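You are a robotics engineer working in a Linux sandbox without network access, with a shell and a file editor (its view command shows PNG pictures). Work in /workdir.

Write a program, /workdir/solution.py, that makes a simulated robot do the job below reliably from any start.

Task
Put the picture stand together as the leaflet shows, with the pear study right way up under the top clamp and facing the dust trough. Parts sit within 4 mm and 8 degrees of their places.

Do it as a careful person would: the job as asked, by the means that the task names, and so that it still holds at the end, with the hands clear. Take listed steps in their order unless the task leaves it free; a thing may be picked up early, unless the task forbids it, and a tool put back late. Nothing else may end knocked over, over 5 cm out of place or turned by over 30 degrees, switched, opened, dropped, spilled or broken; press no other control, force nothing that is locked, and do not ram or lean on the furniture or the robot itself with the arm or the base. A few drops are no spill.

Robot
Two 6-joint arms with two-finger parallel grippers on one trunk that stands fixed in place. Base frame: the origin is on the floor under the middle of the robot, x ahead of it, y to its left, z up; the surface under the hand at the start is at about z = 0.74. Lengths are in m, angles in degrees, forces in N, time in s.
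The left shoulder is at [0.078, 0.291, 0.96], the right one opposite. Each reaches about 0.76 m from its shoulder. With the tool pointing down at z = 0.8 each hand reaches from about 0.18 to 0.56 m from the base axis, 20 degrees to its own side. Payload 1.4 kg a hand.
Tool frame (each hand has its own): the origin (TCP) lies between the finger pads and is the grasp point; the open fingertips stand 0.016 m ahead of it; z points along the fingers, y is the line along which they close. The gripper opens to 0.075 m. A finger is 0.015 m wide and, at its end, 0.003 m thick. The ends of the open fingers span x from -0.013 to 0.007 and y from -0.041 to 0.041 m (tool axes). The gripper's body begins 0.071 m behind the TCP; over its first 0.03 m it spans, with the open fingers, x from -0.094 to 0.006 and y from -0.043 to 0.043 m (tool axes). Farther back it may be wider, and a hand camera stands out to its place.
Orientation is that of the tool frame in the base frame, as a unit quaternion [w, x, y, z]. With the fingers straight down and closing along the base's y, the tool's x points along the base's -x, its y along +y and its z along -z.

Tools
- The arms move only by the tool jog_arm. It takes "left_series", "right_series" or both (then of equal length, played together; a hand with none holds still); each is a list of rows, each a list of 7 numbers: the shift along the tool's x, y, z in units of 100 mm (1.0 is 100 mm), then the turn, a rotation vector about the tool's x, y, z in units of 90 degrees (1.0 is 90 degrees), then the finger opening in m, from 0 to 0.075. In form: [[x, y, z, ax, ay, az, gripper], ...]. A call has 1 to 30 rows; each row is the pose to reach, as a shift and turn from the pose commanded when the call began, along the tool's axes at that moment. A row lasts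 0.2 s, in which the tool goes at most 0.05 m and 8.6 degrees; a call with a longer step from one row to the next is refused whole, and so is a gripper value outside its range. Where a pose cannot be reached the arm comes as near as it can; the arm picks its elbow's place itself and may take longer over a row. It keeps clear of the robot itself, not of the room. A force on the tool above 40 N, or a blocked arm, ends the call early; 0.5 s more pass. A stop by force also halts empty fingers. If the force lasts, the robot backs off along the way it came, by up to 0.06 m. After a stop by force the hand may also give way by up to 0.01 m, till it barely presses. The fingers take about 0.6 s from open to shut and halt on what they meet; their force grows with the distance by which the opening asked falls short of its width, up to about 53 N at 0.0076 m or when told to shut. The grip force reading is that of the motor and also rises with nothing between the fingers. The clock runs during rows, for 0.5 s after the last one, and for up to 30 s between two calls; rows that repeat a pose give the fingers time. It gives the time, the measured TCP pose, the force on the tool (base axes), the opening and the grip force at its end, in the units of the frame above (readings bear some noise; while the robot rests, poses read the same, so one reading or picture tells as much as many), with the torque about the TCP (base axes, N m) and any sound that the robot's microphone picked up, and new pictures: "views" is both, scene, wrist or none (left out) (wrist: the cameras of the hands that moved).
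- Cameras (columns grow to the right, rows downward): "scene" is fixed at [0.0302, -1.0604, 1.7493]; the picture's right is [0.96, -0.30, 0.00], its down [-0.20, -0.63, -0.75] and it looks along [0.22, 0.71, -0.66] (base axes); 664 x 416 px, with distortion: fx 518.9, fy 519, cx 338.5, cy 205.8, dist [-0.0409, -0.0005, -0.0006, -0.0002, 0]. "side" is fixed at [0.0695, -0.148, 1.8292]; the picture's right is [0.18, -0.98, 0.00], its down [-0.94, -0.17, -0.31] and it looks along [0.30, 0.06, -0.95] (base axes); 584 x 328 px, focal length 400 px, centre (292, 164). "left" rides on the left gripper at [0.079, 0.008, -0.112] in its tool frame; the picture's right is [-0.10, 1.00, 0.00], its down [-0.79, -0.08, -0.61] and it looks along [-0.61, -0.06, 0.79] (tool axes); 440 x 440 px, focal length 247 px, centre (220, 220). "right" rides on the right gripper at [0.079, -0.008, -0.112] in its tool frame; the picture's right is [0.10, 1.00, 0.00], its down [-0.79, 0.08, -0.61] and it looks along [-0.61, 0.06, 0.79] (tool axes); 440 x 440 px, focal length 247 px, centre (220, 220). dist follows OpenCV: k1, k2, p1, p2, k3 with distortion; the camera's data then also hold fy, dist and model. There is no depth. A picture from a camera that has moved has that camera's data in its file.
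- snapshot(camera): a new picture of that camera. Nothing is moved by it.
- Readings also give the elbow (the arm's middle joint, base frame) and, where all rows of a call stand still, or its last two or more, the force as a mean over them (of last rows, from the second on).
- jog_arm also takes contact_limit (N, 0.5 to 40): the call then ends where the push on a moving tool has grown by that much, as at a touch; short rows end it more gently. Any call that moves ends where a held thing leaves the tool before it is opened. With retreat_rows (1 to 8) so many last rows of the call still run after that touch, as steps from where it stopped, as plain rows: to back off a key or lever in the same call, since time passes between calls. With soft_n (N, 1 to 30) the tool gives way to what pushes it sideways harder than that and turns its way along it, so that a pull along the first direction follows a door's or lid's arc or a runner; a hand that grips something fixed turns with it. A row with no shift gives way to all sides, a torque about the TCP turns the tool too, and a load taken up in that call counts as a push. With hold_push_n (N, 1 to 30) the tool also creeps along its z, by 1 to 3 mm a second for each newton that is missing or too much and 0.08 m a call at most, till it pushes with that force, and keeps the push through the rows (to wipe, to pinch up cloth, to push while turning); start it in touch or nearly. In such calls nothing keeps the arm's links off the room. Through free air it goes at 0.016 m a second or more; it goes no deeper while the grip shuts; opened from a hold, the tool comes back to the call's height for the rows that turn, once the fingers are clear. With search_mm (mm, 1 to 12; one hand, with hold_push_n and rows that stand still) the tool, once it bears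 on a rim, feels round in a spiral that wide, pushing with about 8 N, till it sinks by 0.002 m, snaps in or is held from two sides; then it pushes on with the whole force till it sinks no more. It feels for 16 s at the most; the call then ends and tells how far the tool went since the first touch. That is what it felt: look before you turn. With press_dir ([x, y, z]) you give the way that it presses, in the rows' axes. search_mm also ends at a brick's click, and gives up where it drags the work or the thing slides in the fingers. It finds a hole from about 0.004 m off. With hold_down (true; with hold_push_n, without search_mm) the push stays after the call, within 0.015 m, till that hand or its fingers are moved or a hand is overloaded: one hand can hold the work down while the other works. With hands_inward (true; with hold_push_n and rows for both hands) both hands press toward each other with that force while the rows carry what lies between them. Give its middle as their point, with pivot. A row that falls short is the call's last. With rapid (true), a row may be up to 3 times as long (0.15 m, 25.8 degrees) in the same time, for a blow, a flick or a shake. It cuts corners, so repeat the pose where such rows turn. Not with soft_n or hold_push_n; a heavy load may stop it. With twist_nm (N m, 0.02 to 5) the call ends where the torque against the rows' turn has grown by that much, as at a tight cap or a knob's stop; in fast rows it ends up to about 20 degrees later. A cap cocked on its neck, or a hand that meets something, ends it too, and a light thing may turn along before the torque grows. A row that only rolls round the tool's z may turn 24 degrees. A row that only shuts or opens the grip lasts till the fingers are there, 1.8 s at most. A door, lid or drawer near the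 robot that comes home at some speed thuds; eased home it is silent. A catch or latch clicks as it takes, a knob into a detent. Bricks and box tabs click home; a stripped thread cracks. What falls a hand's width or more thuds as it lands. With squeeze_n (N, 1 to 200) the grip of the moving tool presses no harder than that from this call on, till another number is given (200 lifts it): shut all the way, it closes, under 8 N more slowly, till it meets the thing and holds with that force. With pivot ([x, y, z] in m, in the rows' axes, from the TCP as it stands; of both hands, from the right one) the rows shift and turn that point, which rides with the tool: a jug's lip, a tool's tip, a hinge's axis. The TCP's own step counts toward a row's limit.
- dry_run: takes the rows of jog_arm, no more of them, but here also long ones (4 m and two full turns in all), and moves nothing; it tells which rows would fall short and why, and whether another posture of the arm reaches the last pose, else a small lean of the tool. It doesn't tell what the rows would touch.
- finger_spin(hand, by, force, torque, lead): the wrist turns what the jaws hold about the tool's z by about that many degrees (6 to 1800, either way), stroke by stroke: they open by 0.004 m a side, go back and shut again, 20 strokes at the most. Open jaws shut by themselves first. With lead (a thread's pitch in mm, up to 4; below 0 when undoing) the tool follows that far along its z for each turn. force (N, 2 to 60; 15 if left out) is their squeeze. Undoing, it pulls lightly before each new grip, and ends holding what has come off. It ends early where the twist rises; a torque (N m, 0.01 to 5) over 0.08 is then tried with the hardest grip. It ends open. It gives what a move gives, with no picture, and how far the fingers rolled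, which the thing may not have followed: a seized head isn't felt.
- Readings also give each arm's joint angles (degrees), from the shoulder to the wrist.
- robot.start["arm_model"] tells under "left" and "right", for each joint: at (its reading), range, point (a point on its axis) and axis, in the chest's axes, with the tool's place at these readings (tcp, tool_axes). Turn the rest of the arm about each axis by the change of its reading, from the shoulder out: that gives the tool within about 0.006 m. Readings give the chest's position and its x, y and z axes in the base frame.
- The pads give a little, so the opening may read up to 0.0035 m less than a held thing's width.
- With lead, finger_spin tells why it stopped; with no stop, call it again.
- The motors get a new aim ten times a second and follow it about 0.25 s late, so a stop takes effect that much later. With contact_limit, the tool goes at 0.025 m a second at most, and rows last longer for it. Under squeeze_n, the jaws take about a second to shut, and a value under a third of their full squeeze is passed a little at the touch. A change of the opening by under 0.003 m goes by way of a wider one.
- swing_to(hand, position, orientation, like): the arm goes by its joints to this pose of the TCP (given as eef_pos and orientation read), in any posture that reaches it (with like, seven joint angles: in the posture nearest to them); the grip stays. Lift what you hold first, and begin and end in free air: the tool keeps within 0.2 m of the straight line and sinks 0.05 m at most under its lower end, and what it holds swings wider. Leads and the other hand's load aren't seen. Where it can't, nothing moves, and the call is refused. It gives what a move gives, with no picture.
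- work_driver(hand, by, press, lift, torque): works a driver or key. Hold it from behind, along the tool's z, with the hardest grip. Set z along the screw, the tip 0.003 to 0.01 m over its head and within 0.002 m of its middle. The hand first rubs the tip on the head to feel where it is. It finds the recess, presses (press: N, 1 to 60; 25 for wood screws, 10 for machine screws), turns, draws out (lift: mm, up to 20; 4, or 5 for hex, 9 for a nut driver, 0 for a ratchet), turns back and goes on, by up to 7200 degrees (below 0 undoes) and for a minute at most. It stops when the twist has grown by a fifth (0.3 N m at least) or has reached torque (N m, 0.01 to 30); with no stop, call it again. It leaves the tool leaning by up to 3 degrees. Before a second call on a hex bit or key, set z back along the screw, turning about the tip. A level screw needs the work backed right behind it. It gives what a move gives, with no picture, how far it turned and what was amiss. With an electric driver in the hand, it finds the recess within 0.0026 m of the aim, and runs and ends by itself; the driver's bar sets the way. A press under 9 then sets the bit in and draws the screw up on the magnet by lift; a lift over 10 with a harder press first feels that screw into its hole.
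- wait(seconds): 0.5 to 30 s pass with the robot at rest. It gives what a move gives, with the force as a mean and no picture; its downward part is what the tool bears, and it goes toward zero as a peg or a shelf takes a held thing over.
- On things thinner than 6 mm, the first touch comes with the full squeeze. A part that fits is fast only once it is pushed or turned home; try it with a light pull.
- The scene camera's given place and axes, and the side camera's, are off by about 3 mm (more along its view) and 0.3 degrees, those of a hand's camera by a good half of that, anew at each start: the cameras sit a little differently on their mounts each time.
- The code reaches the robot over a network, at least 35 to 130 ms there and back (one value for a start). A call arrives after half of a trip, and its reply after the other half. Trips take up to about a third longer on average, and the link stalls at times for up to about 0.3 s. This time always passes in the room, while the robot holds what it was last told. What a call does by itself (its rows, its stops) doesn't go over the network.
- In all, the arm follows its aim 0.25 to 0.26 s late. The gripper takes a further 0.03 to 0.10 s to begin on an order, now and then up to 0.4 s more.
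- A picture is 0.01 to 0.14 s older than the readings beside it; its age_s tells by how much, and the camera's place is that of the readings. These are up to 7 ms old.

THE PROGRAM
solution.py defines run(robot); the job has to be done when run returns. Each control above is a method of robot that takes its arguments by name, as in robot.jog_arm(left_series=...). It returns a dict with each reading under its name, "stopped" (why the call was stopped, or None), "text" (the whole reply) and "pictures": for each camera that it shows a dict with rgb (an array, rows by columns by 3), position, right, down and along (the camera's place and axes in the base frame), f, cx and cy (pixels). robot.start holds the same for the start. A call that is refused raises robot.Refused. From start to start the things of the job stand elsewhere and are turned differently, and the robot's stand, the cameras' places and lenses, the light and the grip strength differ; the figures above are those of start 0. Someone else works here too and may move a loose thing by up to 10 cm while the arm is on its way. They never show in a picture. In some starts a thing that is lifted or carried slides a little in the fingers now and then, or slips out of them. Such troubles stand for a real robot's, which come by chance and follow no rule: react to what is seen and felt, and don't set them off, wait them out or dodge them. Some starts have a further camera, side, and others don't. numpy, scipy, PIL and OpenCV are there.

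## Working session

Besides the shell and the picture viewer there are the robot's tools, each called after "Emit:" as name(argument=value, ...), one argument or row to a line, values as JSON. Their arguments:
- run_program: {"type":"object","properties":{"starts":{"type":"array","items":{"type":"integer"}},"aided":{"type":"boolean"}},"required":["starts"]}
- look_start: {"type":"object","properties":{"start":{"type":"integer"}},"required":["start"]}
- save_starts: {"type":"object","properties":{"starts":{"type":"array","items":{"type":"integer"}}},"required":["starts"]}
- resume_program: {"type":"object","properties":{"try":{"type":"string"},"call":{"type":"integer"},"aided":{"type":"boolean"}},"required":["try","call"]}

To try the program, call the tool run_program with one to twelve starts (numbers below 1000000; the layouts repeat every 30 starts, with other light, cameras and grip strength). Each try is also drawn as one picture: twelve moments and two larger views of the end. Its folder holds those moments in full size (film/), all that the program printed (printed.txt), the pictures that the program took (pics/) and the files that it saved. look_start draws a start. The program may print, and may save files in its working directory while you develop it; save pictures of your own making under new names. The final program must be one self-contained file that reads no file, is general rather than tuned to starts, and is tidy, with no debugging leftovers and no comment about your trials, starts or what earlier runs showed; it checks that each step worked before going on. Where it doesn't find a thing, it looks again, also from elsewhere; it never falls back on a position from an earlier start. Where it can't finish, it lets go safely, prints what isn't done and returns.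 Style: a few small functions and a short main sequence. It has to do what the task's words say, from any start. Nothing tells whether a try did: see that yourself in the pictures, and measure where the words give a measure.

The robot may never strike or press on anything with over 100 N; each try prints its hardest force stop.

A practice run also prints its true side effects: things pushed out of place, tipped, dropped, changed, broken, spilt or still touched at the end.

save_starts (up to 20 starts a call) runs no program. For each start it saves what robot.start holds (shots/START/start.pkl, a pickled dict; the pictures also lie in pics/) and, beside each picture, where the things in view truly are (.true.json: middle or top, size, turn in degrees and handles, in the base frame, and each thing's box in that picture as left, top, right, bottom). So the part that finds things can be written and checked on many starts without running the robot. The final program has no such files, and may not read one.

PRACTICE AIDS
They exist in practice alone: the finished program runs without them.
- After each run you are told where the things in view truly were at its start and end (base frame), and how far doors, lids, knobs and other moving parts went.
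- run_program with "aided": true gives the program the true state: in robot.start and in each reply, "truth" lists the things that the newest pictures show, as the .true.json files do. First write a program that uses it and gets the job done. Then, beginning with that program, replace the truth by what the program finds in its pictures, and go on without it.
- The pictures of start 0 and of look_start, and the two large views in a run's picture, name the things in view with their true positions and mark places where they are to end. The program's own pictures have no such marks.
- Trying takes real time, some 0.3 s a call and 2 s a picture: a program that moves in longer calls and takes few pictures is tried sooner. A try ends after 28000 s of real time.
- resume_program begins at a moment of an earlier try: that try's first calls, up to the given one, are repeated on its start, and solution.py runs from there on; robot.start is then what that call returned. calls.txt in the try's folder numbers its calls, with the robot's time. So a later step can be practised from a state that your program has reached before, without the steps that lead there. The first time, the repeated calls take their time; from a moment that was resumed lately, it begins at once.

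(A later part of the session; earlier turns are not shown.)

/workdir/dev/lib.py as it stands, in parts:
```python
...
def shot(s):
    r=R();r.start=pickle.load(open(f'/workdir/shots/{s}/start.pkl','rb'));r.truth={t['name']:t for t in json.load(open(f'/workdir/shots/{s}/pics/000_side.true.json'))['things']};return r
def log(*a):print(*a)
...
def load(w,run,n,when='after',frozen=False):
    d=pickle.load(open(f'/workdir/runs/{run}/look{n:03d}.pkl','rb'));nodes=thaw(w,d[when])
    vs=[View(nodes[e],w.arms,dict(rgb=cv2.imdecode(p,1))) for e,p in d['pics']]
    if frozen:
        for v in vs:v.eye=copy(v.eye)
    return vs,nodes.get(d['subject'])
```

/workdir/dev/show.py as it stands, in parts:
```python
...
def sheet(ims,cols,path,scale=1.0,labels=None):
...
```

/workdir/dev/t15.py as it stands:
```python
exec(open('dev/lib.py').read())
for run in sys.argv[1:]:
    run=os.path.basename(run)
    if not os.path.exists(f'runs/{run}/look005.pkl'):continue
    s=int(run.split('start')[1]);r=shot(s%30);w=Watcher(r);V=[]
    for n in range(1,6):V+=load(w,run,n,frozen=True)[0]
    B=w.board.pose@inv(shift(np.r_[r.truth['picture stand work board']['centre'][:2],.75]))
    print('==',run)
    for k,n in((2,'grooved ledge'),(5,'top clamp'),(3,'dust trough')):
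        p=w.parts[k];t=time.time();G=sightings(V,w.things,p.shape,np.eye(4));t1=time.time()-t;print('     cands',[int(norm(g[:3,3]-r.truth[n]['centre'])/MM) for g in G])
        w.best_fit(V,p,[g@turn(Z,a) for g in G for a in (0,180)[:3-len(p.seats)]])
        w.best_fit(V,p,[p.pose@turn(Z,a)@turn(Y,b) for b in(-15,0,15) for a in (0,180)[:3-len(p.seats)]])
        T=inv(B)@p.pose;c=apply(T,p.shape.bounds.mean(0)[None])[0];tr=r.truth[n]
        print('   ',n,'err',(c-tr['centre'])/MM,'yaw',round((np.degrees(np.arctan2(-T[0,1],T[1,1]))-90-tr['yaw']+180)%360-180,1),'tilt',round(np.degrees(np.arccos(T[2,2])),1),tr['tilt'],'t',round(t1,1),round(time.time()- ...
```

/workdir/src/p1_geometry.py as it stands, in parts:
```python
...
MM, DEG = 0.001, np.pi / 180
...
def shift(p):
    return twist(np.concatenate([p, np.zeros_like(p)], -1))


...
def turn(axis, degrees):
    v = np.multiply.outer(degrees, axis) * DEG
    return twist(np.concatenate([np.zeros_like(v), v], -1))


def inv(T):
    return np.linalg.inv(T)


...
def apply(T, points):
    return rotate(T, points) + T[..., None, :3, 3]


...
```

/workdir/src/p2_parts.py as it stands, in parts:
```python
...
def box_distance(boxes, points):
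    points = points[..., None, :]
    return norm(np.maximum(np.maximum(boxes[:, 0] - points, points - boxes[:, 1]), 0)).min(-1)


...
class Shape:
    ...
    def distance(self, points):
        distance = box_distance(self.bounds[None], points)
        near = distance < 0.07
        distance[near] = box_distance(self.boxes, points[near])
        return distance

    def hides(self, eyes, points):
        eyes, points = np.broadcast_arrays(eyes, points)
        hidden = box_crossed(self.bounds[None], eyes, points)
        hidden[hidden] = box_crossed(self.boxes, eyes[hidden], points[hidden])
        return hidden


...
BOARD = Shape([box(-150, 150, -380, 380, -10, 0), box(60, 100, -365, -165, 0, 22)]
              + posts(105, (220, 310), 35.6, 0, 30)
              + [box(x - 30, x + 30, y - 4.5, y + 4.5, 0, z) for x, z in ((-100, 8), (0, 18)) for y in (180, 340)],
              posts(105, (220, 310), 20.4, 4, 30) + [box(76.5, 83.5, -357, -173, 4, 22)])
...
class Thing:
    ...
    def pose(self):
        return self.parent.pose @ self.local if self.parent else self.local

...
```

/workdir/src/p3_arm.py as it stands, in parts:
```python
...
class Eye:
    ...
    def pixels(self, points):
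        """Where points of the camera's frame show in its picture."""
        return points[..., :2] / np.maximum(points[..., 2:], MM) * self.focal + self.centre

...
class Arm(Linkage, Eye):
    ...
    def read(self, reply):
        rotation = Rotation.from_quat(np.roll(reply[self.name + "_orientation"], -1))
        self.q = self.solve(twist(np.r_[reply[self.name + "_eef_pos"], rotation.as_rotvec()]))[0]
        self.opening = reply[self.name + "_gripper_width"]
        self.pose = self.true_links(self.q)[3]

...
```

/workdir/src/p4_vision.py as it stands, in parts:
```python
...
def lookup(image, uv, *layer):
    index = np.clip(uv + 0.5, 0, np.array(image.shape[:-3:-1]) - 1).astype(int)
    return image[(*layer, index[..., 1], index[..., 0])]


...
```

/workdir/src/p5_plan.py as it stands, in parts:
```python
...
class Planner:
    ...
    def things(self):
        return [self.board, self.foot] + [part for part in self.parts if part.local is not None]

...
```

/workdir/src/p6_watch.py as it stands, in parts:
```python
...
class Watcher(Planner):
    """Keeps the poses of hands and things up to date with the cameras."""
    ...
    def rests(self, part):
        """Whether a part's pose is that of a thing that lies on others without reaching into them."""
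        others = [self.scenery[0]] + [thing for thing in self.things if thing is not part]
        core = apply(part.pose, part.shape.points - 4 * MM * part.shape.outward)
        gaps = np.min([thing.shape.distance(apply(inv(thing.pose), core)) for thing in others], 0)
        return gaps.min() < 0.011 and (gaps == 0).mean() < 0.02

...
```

```bash
cd /workdir && cat > dev/t19.py <<'E'
exec(open('dev/lib.py').read())
ims=[]
for s in (0,3,4):
    for n in range(1,5):ims.append(cv2.imread(f'runs/012_start{s}/look{n:03d}.jpg')[...,::-1])
sheet(ims,4,'pics/a.png',0.5)
E
./py dev/t19.py; cat dev/show.py
```

```text
import pickle,cv2,numpy as np,sys
def sheet(ims,cols,path,scale=1.0,labels=None):
    o=[]
    for k,i in enumerate(ims):
        i=cv2.resize(np.ascontiguousarray(i[...,::-1]),None,fx=scale,fy=scale,interpolation=cv2.INTER_CUBIC if scale>=1 else cv2.INTER_AREA)
        if labels: cv2.putText(i,str(labels[k]),(4,14),0,0.5,(0,0,255),1)
        o.append(i)
    H=max(i.shape[0] for i in o);W=max(i.shape[1] for i in o)
    o=[cv2.copyMakeBorder(i,0,H-i.shape[0],0,W-i.shape[1],0) for i in o]
    while len(o)%cols:o.append(np.zeros_like(o[0]))
    cv2.imwrite(path,np.vstack([np.hstack(o[k:k+cols]) for k in range(0,len(o),cols)]))
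```

View /workdir/pics/a.png

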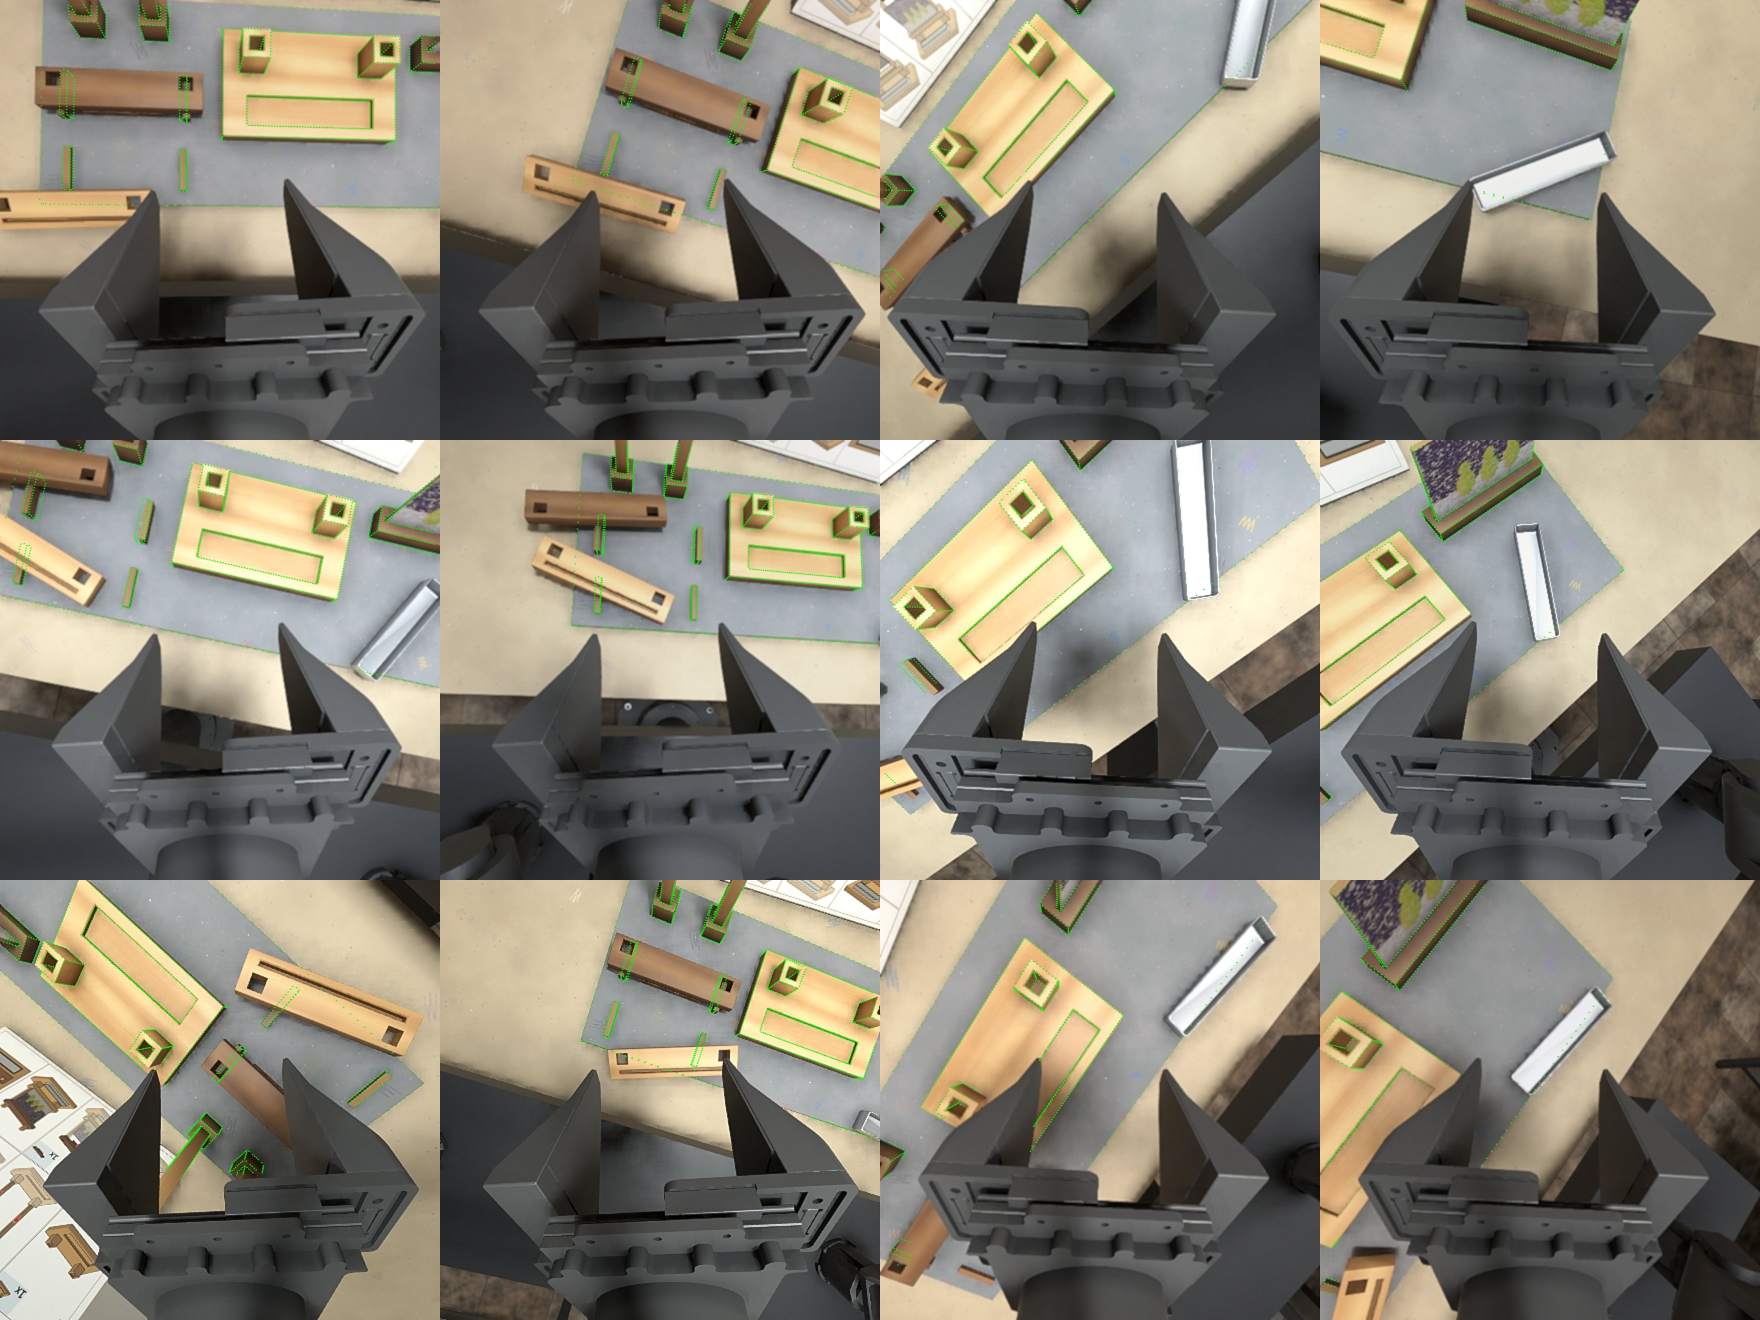

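```bash
cd /workdir && python3 - <<'E'
import re
p='src/p6_watch.py';s=open(p).read()
s=s.replace('''        core = apply(part.pose, part.shape.points - 4 * MM * part.shape.outward)
        gaps = np.min([thing.shape.distance(apply(inv(thing.pose), core)) for thing in others], 0)
        return gaps.min() < 0.011 and (gaps == 0).mean() < 0.02''','''        lifted = apply(part.pose, part.shape.points) + 5 * MM * Z
        gaps = np.min([thing.shape.distance(apply(inv(thing.pose), lifted)) for thing in others], 0)
        return gaps.min() < 0.01 and (gaps == 0).mean() < 0.02''')
open(p,'w').write(s)
E
./py dev/t15.py runs/012_*
```

```text
== 012_start0
     cands [212, 167, 226, 203, 636, 185, 156, 12]
best_fit ledge [(-210, 0.29, '='), (-214, 0.29, ''), (-261, 0.0, ''), (-277, 0.0, ''), (-290, 0.0, ''), (-292, 0.0, ''), (-465, 0.0, ''), (-465, 0.0, ''), (-522, 0.0, '')] [447.51 138.5  775.7    2.22   3.24   1.55]
best_fit ledge [(-199, 0.28, '='), (-208, 0.29, ''), (-210, 0.29, ''), (-336, 0.0, ''), (-373, 0.0, ''), (-386, 0.0, '')] [ 418.89  137.3   773.09   16.      0.76 -178.99]
    grooved ledge err [165.62 -36.23  15.09] yaw 179.4 tilt 10.2 18 t 2.0 5.3
     cands [578, 168, 15, 291, 597, 275, 256, 190]
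best_fit top clamp [(-47, 0.37, '='), (-146, 0.0, ''), (-153, 0.0, ''), (-157, 0.0, ''), (-180, 0.0, ''), (-181, 0.0, ''), (-183, 0.0, ''), (-185, 0.0, ''), (-188, 0.0, '')] [ 533.7  -138.55  762.4    21.01    4.85 -176.95]
best_fit top clamp [(-235, 0.0, '='), (-259, 0.0, ''), (-259, 0.0, ''), (-260, 0.0, ''), (-271, 0.0, ''), (-271, 0.0, '')] [ 540.51 -144.1   762.47    8.16  -49.74    2.19]
    top clamp err [ 130.44 -248.54   -5.53] yaw 5.3 tilt 50.4 0 t 2.0 4.4
     cands [10, 626, 38, 661, 49, 590, 435, 265]
best_fit dust trough [(117, 0.67, '='), (116, 0.67, '='), (82, 0.59, ''), (51, 0.53, ''), (23, 0.49, ''), (10, 0.47, ''), (-129, 0.0, ''), (-279, 0.0, '')] [ 303.89 -463.59  757.84   -0.06    1.03   36.3 ]
best_fit dust trough [(112, 0.66, '='), (111, 0.66, '='), (110, 0.66, '=')] [ 303.32 -462.96  757.88   -0.58    0.87   36.23]
    dust trough err [ 0.48 -1.57 -3.12] yaw 0.3 tilt 1.0 0 t 1.9 3.0
== 012_start13
     cands [114, 12, 29, 131, 108, 39, 51, 164]
best_fit ledge [(389, 0.8, '='), (389, 0.81, '='), (263, 0.7, ''), (62, 0.51, ''), (-38, 0.42, ''), (-43, 0.41, ''), (-57, 0.4, ''), (-72, 0.39, ''), (-122, 0.35, '')] [ 345.33  102.44  766.5     0.48    5.26 -167.29]
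best_fit ledge [(390, 0.81, '='), (390, 0.81, '='), (388, 0.8, '='), (64, 0.51, ''), (-451, 0.0, ''), (-465, 0.0, '')] [ 345.24  102.41  766.55   -0.06    5.24 -167.24]
    grooved ledge err [-0.26  1.02  0.55] yaw -0.4 tilt 3.6 3 t 2.4 5.6
     cands [15, 39, 39, 73, 309, 61, 279, 73]
best_fit top clamp [(309, 0.81, '='), (86, 0.56, ''), (6, 0.46, ''), (-14, 0.43, ''), (-90, 0.27, ''), (-90, 0.29, ''), (-249, 0.0, ''), (-254, 0.0, ''), (-290, 0.0, '')] [460.28  62.84 768.5   -0.2    0.35   0.02]
best_fit top clamp [(311, 0.81, '='), (309, 0.81, '='), (309, 0.81, '='), (190, 0.67, ''), (188, 0.67, ''), (182, 0.67, '')] [460.29  62.83 768.49  -0.19   0.37   0.01]
    top clamp err [-0.27  0.29  0.49] yaw -0.1 tilt 0.4 0 t 2.3 5.2
     cands [10, 392, 373, 413, 28, 45, 437, 199]
best_fit dust trough [(190, 0.71, '='), (186, 0.71, '='), (-358, 0.0, ''), (-400, 0.0, ''), (-413, 0.0, ''), (-453, 0.0, ''), (-508, 0.0, ''), (-526, 0.0, '')] [ 296.13 -409.17  756.02  -19.42   -0.98  171.44]
best_fit dust trough [(189, 0.71, '='), (186, 0.7, '='), (178, 0.69, '=')] [ 296.08 -409.76  755.85  -19.71   -1.11  171.52]
    dust trough err [-0.1  -1.08 -2.15] yaw 179.7 tilt 13.1 13 t 2.4 3.8
== 012_start23
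     cands [510, 510, 513, 474, 474, 511, 517, 380]
best_fit ledge [(-286, 0.0, '='), (-302, 0.0, ''), (-321, 0.0, ''), (-339, 0.0, ''), (-348, 0.0, ''), (-367, 0.0, ''), (-389, 0.0, ''), (-418, 0.0, ''), (-418, 0.0, '')] [ 436.99 -361.75  743.88   24.86  -13.91   80.48]
best_fit ledge [(-284, 0.0, '='), (-288, 0.0, ''), (-297, 0.0, '='), (-337, 0.0, ''), (-400, 0.0, ''), (-435, 0.0, '')] [ 437.56 -361.8   743.65   25.06  -14.03   80.36]
    grooved ledge err [  68.95 -516.71  -23.35] yaw -118.5 tilt 26.4 9 t 2.2 6.1
     cands [159, 11, 415, 161, 583, 381, 167, 449]
best_fit top clamp [(213, 0.82, '='), (135, 0.76, ''), (-80, 0.36, ''), (-179, 0.0, ''), (-186, 0.0, ''), (-214, 0.0, ''), (-217, 0.0, ''), (-219, 0.0, ''), (-241, 0.0, '')] [532.41 191.42 762.77  -4.13  24.24  -5.  ]
best_fit top clamp [(213, 0.82, '='), (213, 0.82, '='), (78, 0.58, ''), (-243, 0.0, ''), (-253, 0.0, ''), (-253, 0.0, '')] [532.39 191.41 762.81  -4.17  24.18  -5.04]
    top clamp err [-1.24 -0.01  0.81] yaw -0.3 tilt 24.5 25 t 2.2 5.2
     cands [494, 26, 149, 530, 48, 41, 458, 87]
best_fit dust trough [(92, 0.61, '='), (-312, 0.0, ''), (-317, 0.0, ''), (-354, 0.0, ''), (-408, 0.0, ''), (-439, 0.0, ''), (-450, 0.0, ''), (-512, 0.0, '')] [356.31 166.04 769.28  -4.54  -2.55  23.51]
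best_fit dust trough [(98, 0.62, '='), (89, 0.6, '='), (-246, 0.0, '')] [356.1  166.16 769.77  -4.58  -2.43  23.6 ]
    dust trough err [-12.67 523.68   8.77] yaw -65.8 tilt 5.2 0 t 2.4 3.9
== 012_start3
     cands [562, 538, 526, 575, 116, 31, 540, 16]
best_fit ledge [(326, 0.77, '='), (244, 0.69, '='), (98, 0.55, ''), (89, 0.55, ''), (-32, 0.42, ''), (-71, 0.38, ''), (-231, 0.29, ''), (-458, 0.0, ''), (-483, 0.0, '')] [381.86 227.99 766.5    3.47  -0.49 -19.38]
best_fit ledge [(325, 0.77, '='), (324, 0.77, '='), (314, 0.76, '='), (-24, 0.43, ''), (-38, 0.41, ''), (-44, 0.4, '')] [381.85 228.02 766.49   3.5   -0.46 -19.36]
    grooved ledge err [ 0.2   0.32 -0.51] yaw 0.5 tilt 3.5 4 t 2.7 6.4
     cands [580, 586, 17, 562, 36, 607, 43, 560]
best_fit top clamp [(272, 0.87, '='), (272, 0.87, '='), (-35, 0.4, ''), (-250, 0.0, ''), (-269, 0.0, ''), (-281, 0.0, ''), (-283, 0.0, ''), (-327, 0.0, ''), (-355, 0.0, '')] [ 498.21  245.94  766.69  -13.4    -0.65 -174.21]
best_fit top clamp [(272, 0.87, '='), (272, 0.87, '='), (272, 0.87, '='), (151, 0.68, ''), (151, 0.68, ''), (150, 0.68, '')] [ 498.19  245.93  766.71  -13.4    -0.65 -174.21]
    top clamp err [ 0.59 -0.04 -1.29] yaw 0.2 tilt 8.8 9 t 2.3 5.0
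     cands [11, 32, 41, 66, 41, 27, 74, 48]
best_fit dust trough [(325, 0.75, '='), (322, 0.75, '='), (312, 0.75, '='), (279, 0.75, '='), (214, 0.67, ''), (208, 0.67, ''), (59, 0.53, ''), (-9, 0.44, '')] [ 389.08 -333.17  759.61   -0.24    0.17   60.21]
best_fit dust trough [(279, 0.75, '='), (271, 0.76, '='), (256, 0.74, '=')] [ 389.09 -333.21  759.08   -0.15   -0.38   60.22]
    dust trough err [ 0.13  0.07 -1.92] yaw -179.9 tilt 0.4 0 t 2.3 3.8
== 012_start4
     cands [440, 413, 462, 475, 395, 8, 439, 372]
best_fit ledge [(232, 0.77, '='), (129, 0.59, ''), (126, 0.58, ''), (-39, 0.41, ''), (-341, 0.0, ''), (-343, 0.0, ''), (-346, 0.0, ''), (-353, 0.0, ''), (-389, 0.0, '')] [276.44  13.8  761.45  -2.52 -11.72  20.02]
best_fit ledge [(235, 0.78, '='), (234, 0.77, '='), (233, 0.77, '='), (13, 0.47, ''), (-338, 0.0, ''), (-339, 0.0, '')] [276.57  13.63 761.48  -2.73 -12.31  20.07]
    grooved ledge err [ 0.6  -0.27 -4.52] yaw -0.4 tilt 12.5 13 t 1.9 4.6
     cands [509, 15, 544, 39, 329, 295, 360, 334]
best_fit top clamp [(227, 0.88, '='), (162, 0.77, ''), (78, 0.58, ''), (-58, 0.36, ''), (-76, 0.33, ''), (-85, 0.33, ''), (-225, 0.0, ''), (-232, 0.0, ''), (-234, 0.0, '')] [413.09  55.33 767.81   0.15   1.03   0.16]
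best_fit top clamp [(230, 0.88, '='), (229, 0.88, '='), (229, 0.88, '='), (161, 0.77, ''), (161, 0.77, ''), (159, 0.77, '')] [413.24  55.34 767.76   0.14   0.56   0.17]
    top clamp err [ 0.32  0.24 -0.24] yaw 0.1 tilt 0.6 0 t 2.1 4.6
     cands [5, 34, 405, 38, 71, 444, 423, 389]
best_fit dust trough [(170, 0.68, '='), (139, 0.61, ''), (135, 0.61, ''), (117, 0.58, ''), (-329, 0.0, ''), (-335, 0.0, '='), (-353, 0.0, ''), (-367, 0.0, '')] [ 276.34 -451.55  758.47   -0.78   -0.2   172.71]
best_fit dust trough [(172, 0.68, '='), (170, 0.68, '='), (170, 0.68, '=')] [ 276.17 -451.84  757.99   -0.76   -0.1   172.73]
    dust trough err [-0.45 -0.74 -3.01] yaw -0.3 tilt 0.5 0 t 1.8 3.1
== 012_start5
     cands [4, 36, 46, 390, 368, 409, 432, 347]
best_fit ledge [(356, 0.75, '='), (61, 0.5, ''), (43, 0.49, ''), (-13, 0.44, ''), (-68, 0.39, ''), (-99, 0.36, ''), (-347, 0.0, ''), (-423, 0.0, ''), (-426, 0.0, '')] [289.02 159.41 763.96  -2.71   1.11  28.88]
best_fit ledge [(368, 0.75, '='), (351, 0.75, '='), (344, 0.74, '='), (84, 0.53, ''), (70, 0.51, ''), (67, 0.51, '')] [289.23 159.51 763.88  -2.52   0.33  28.91]
    grooved ledge err [ 0.08  0.11 -1.12] yaw -0.1 tilt 2.5 3 t 1.9 5.1
     cands [15, 36, 383, 42, 416, 345, 379, 483]
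best_fit top clamp [(274, 0.89, '='), (190, 0.76, ''), (87, 0.6, ''), (86, 0.58, ''), (59, 0.54, ''), (58, 0.55, ''), (44, 0.53, ''), (28, 0.49, ''), (-67, 0.35, '')] [451.62 249.28 766.57  11.25  -0.97 169.64]
best_fit top clamp [(274, 0.89, '='), (274, 0.89, '='), (274, 0.89, '='), (191, 0.76, ''), (191, 0.76, ''), (191, 0.76, '')] [451.62 249.27 766.56  11.25  -0.96 169.64]
    top clamp err [ 0.55 -0.27 -0.44] yaw -0.1 tilt 7.6 8 t 1.8 4.2
     cands [347, 311, 318, 296, 319, 336, 285, 25]
best_fit dust trough [(-213, 0.0, '='), (-333, 0.0, ''), (-337, 0.0, ''), (-341, 0.0, ''), (-369, 0.0, ''), (-375, 0.0, ''), (-378, 0.0, ''), (-406, 0.0, '')] [ 297.52 -221.67  751.38   -0.64    1.46    0.75]
best_fit dust trough [(-130, 0.0, '='), (-162, 0.0, ''), (-206, 0.0, '')] [ 306.61 -230.03  744.86   -0.73  -30.16    1.16]
    dust trough err [  6.13  -0.45 -16.14] yaw -0.1 tilt 30.2 0 t 1.8 3.0
== 012_start6
     cands [153, 141, 171, 405, 416, 498, 380, 131]
best_fit ledge [(-1, 0.45, '='), (-3, 0.45, ''), (-63, 0.39, ''), (-148, 0.0, ''), (-208, 0.0, ''), (-256, 0.0, ''), (-362, 0.0, ''), (-375, 0.0, ''), (-388, 0.0, '')] [ 467.25  144.01  771.15   -1.52   -0.19 -179.72]
best_fit ledge [(31, 0.48, '='), (-1, 0.45, ''), (-64, 0.37, ''), (-336, 0.0, ''), (-389, 0.0, ''), (-410, 0.0, '')] [458.57 126.66 775.42   0.88 -34.67   0.52]
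    grooved ledge err [129.52  81.26  10.42] yaw 172.6 tilt 34.7 22 t 1.9 4.7
     cands [480, 512, 154, 547, 17, 443, 174, 582]
best_fit top clamp [(107, 0.71, '='), (75, 0.63, ''), (-170, 0.0, ''), (-171, 0.0, ''), (-177, 0.0, ''), (-197, 0.0, ''), (-201, 0.0, ''), (-214, 0.0, ''), (-216, 0.0, '')] [ 330.09   44.78  761.04   29.89   -2.88 -169.12]
best_fit top clamp [(116, 0.73, '='), (115, 0.73, '='), (114, 0.72, ''), (-187, 0.0, ''), (-187, 0.0, ''), (-189, 0.0, '')] [ 329.72   44.61  759.97   25.69   -3.49 -169.83]
    top clamp err [-137.6   -66.37   -8.03] yaw -172.4 tilt 17.3 0 t 1.9 4.0
     cands [5, 39, 33, 75, 213, 37, 479, 69]
best_fit dust trough [(-167, 0.0, '='), (-177, 0.0, ''), (-307, 0.0, ''), (-309, 0.0, ''), (-327, 0.0, ''), (-329, 0.0, ''), (-333, 0.0, ''), (-334, 0.0, '')] [ 548.09 -403.52  761.76   -0.7    -0.81   -0.24]
best_fit dust trough [(-170, 0.0, '='), (-171, 0.0, '='), (-173, 0.0, '=')] [ 547.89 -403.37  763.14   -1.42   -3.47   -0.79]
    dust trough err [218.1  -48.06   2.14] yaw 175.0 tilt 3.7 0 t 2.1 3.3
== 012_start9
     cands [4, 425, 40, 174, 33, 390, 152, 451]
best_fit ledge [(334, 0.77, '='), (67, 0.52, ''), (40, 0.49, ''), (34, 0.48, ''), (3, 0.45, ''), (-65, 0.39, ''), (-410, 0.0, ''), (-416, 0.0, ''), (-437, 0.0, '')] [267.18  54.74 760.67  -0.89 -20.55   6.94]
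best_fit ledge [(334, 0.77, '='), (334, 0.77, '='), (333, 0.77, '='), (81, 0.53, ''), (79, 0.53, ''), (-25, 0.42, '')] [267.19  54.72 760.56  -0.93 -20.59   6.94]
    grooved ledge err [ 0.88  0.05 -0.44] yaw -0.4 tilt 20.6 19 t 2.3 5.5
     cands [24, 523, 541, 55, 27, 89, 548, 506]
best_fit top clamp [(269, 0.83, '='), (48, 0.51, ''), (-7, 0.44, ''), (-29, 0.42, ''), (-280, 0.0, ''), (-286, 0.0, ''), (-295, 0.0, ''), (-296, 0.0, ''), (-305, 0.0, '')] [417.16 152.09 768.26  -0.05   0.02   0.08]
best_fit top clamp [(271, 0.83, '='), (270, 0.83, '='), (269, 0.83, '='), (196, 0.73, ''), (196, 0.73, ''), (196, 0.73, '')] [417.15 152.1  768.29  -0.04   0.02   0.09]
    top clamp err [-0.12  0.35  0.29] yaw 0.1 tilt 0.0 0 t 2.2 4.8
     cands [14, 20, 53, 53, 34, 39, 329, 86]
best_fit dust trough [(257, 0.72, '='), (252, 0.72, '='), (243, 0.7, '='), (128, 0.6, ''), (100, 0.58, ''), (23, 0.47, ''), (-11, 0.43, ''), (-339, 0.0, '')] [ 300.32 -356.59  759.85   -0.1     0.4    54.48]
best_fit dust trough [(282, 0.74, '='), (262, 0.72, '='), (262, 0.72, '=')] [ 300.45 -356.49  760.1     0.27   -0.16   54.5 ]
    dust trough err [-0.07 -0.18 -0.9 ] yaw -0.5 tilt 0.3 0 t 2.1 3.4
```

```bash
cd /workdir && cat > dev/t19.py <<'E'
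exec(open('dev/lib.py').read())
ims=[cv2.resize(shot(s).start['pictures']['scene']['rgb'],(300,188),interpolation=cv2.INTER_AREA) for s in range(30)]
sheet(ims,5,'pics/a.png',1,list(range(30)))
E
./py dev/t19.py
```

```text
(no output)
```

View /workdir/pics/a.png

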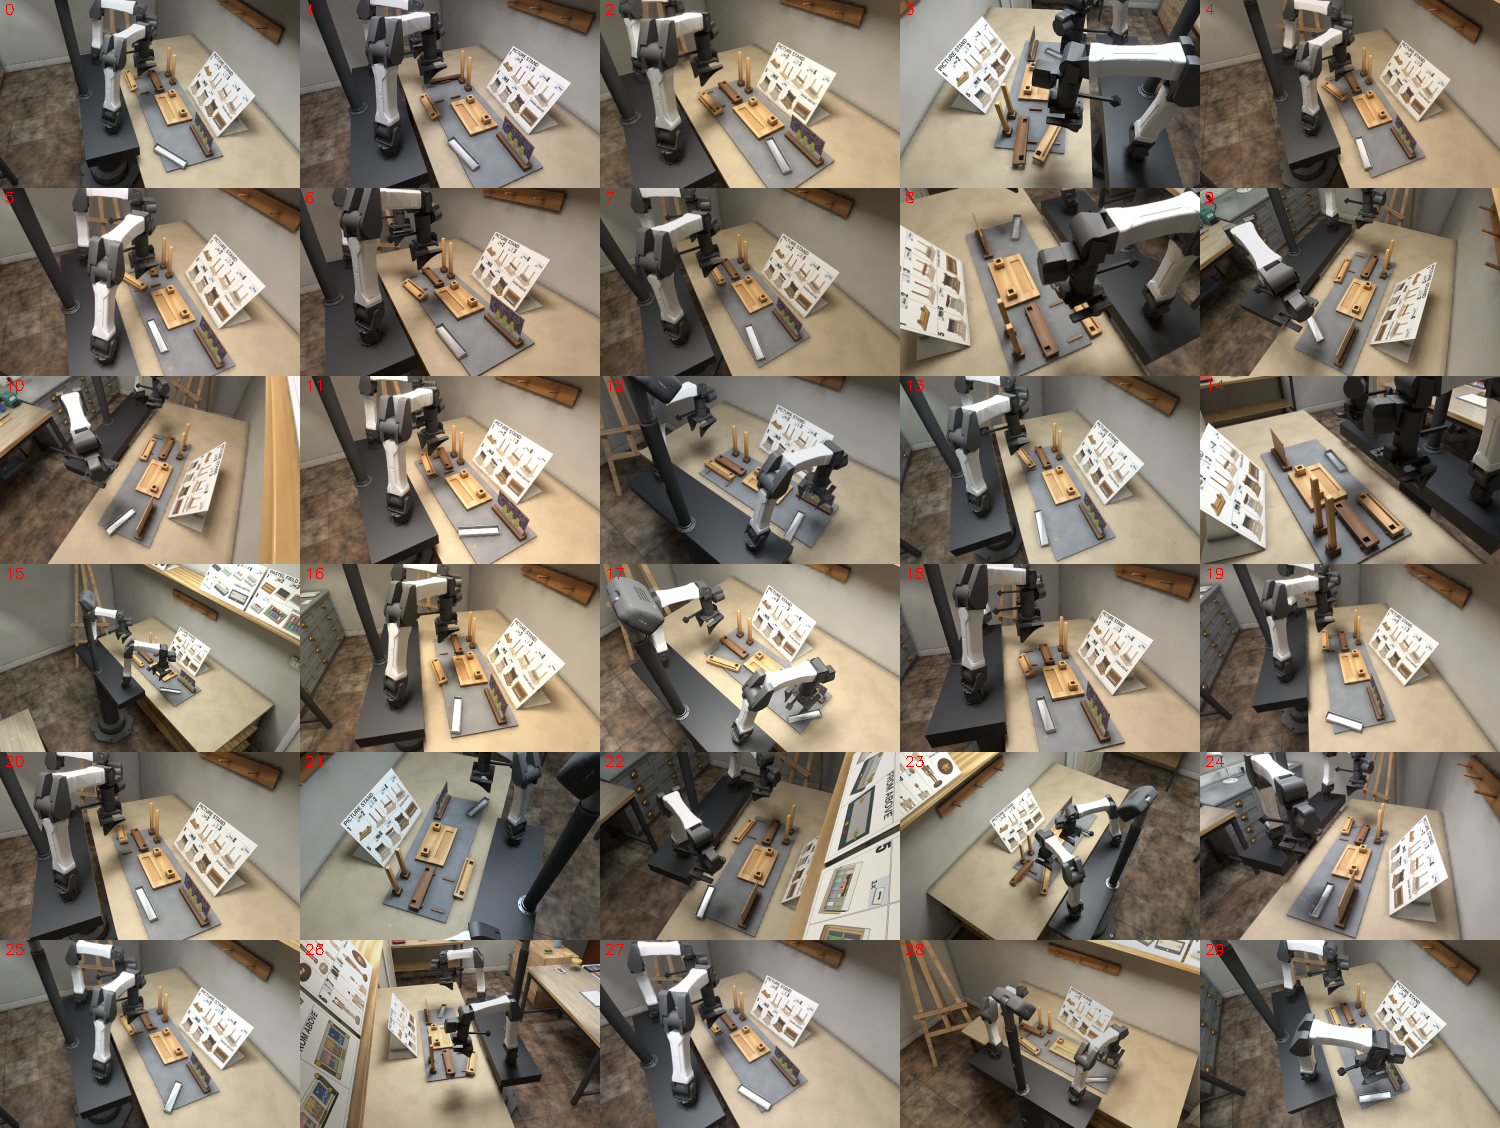

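```bash
cd /workdir && cat > dev/t20.py <<'E'
exec(open('dev/lib.py').read())
GX,GY=np.arange(.18,.66,.004),np.arange(-.76,.6,.004)
def ortho(v,things,z=.765):
    P=np.stack(np.meshgrid(GX,GY,[z],indexing='ij'),-1)[:,:,0]
    uv=v.eye.pixels(apply(inv(v.eye.camera),P));ok=lookup(v.field,uv)
    for t in things:ok&=~t.shape.hides((inv(t.pose)@v.eye.camera)[:3,3],apply(inv(t.pose),P))
    rgb=cv2.remap(v.rgb,uv.astype(np.float32),None,cv2.INTER_LINEAR)
    onb=box_distance(BOARD.bounds[None],apply(inv(things[0].pose),P))==0
    ref=np.median(rgb[ok&onb],0)
    return np.log((rgb+5)/(ref+5)),ok,P,onb
ims=[]
for run in sys.argv[1:]:
    run=os.path.basename(run)
    if not os.path.exists(f'runs/{run}/look005.pkl'):continue
    s=int(run.split('start')[1]);r=shot(s%30);w=Watcher(r);V=[]
    for n in range(1,6):V+=load(w,run,n,frozen=True)[0]
    B=w.board.pose@inv(shift(np.r_[r.truth['picture stand work board']['centre'][:2],.75]))
    S=0;N=0
    for v in V:
        L,ok,P,onb=ortho(v,w.things+w.scenery[1:]);S=S+L*ok[...,None];N=N+ok[...,None]
        F=np.stack([L.mean(-1),L[...,0]-L[...,2],L[...,0]-L[...,1]],-1)
        o=f'{s:2d} {v.eye.name:5s}'
        for n in('grooved ledge','top clamp','dust trough'):
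            T=B@shift(np.array(r.truth[n]['centre']))@turn(Z,r.truth[n]['yaw']+90);l=apply(inv(T),P);m=ok&(np.abs(l[...,0])<.015)&(np.abs(l[...,1])<.07)
            o+=' | '+('%5.2f %5.2f %5.2f'%tuple(np.median(F[m],0)) if m.sum()>60 else ' '*17)
        m=ok&~onb&(P[...,0]>.22);o+=' | table %5.2f %5.2f %5.2f'%tuple(np.median(F[m],0))
        if v in V[1::2] or v is V[4]:print(o)
    ims.append((np.exp(S/np.maximum(N,1))*(N>0)*120).clip(0,255).astype(np.uint8)[::-1,::-1])
sheet(ims,2,'pics/a.png',2)
E
./py dev/t20.py runs/012_*
```

```text
 0 left  |  0.01  0.53  0.19 | -0.12  0.46  0.21 |                   | table  0.17  0.23  0.07
 0 right |                   |                   |  0.39  0.04  0.03 | table  0.12  0.29  0.11
 0 scene |                   | -0.27  0.59  0.27 |  0.46 -0.01  0.00 | table  0.10  0.23  0.08
13 left  |  0.27  0.33  0.09 | -0.15  0.43  0.19 |                   | table  0.12  0.20  0.05
13 right |                   |                   |  0.24 -0.01 -0.00 | table  0.20  0.25  0.09
13 scene |  0.21  0.52  0.20 | -0.24  0.59  0.29 |  0.29 -0.05 -0.01 | table  0.09  0.25  0.09
23 left  | -0.09  0.56  0.21 | -0.79  0.69  0.32 |                   | table  0.07  0.25  0.09
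23 right |                   |                   |  0.23 -0.01 -0.00 | table  0.28  0.27  0.10
23 scene |  0.20  0.46  0.19 | -0.49  0.67  0.32 |  0.20 -0.03 -0.01 | table  0.11  0.25  0.09
 3 left  |  0.21  0.39  0.14 | -0.42  0.61  0.29 |                   | table  0.12  0.23  0.09
 3 right |                   |                   |  0.38  0.05  0.03 | table  0.17  0.27  0.10
 3 scene |  0.25  0.48  0.21 | -0.30  0.54  0.28 |  0.03 -0.04 -0.01 | table  0.17  0.25  0.10
 4 left  |  0.26  0.37  0.13 | -0.13  0.45  0.22 |                   | table  0.15  0.22  0.07
 4 right |                   |                   |  0.48 -0.02 -0.00 | table  0.18  0.26  0.09
 4 scene |                   | -0.25  0.59  0.28 |  0.45 -0.05 -0.02 | table  0.07  0.26  0.09
 5 left  |  0.26  0.35  0.10 | -0.42  0.64  0.31 |                   | table  0.11  0.25  0.09
 5 right |                   |                   |  0.48 -0.03 -0.01 | table  0.26  0.24  0.08
 5 scene |  0.20  0.50  0.20 | -0.32  0.62  0.31 |                   | table  0.11  0.23  0.09
 6 left  |  0.34  0.23 -0.01 | -0.25  0.48  0.23 |                   | table  0.15  0.20  0.05
 6 right |                   |                   |  0.46  0.00  0.00 | table  0.13  0.28  0.10
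 6 scene |                   |                   |  0.23 -0.01 -0.00 | table  0.09  0.28  0.10
 9 left  |  0.25  0.40  0.12 | -0.13  0.48  0.23 |                   | table  0.16  0.22  0.07
 9 right |                   |                   |  0.44 -0.03 -0.00 | table  0.18  0.27  0.10
 9 scene |  0.17  0.57  0.21 | -0.29  0.60  0.29 |  0.54 -0.06 -0.02 | table  0.09  0.26  0.09
```

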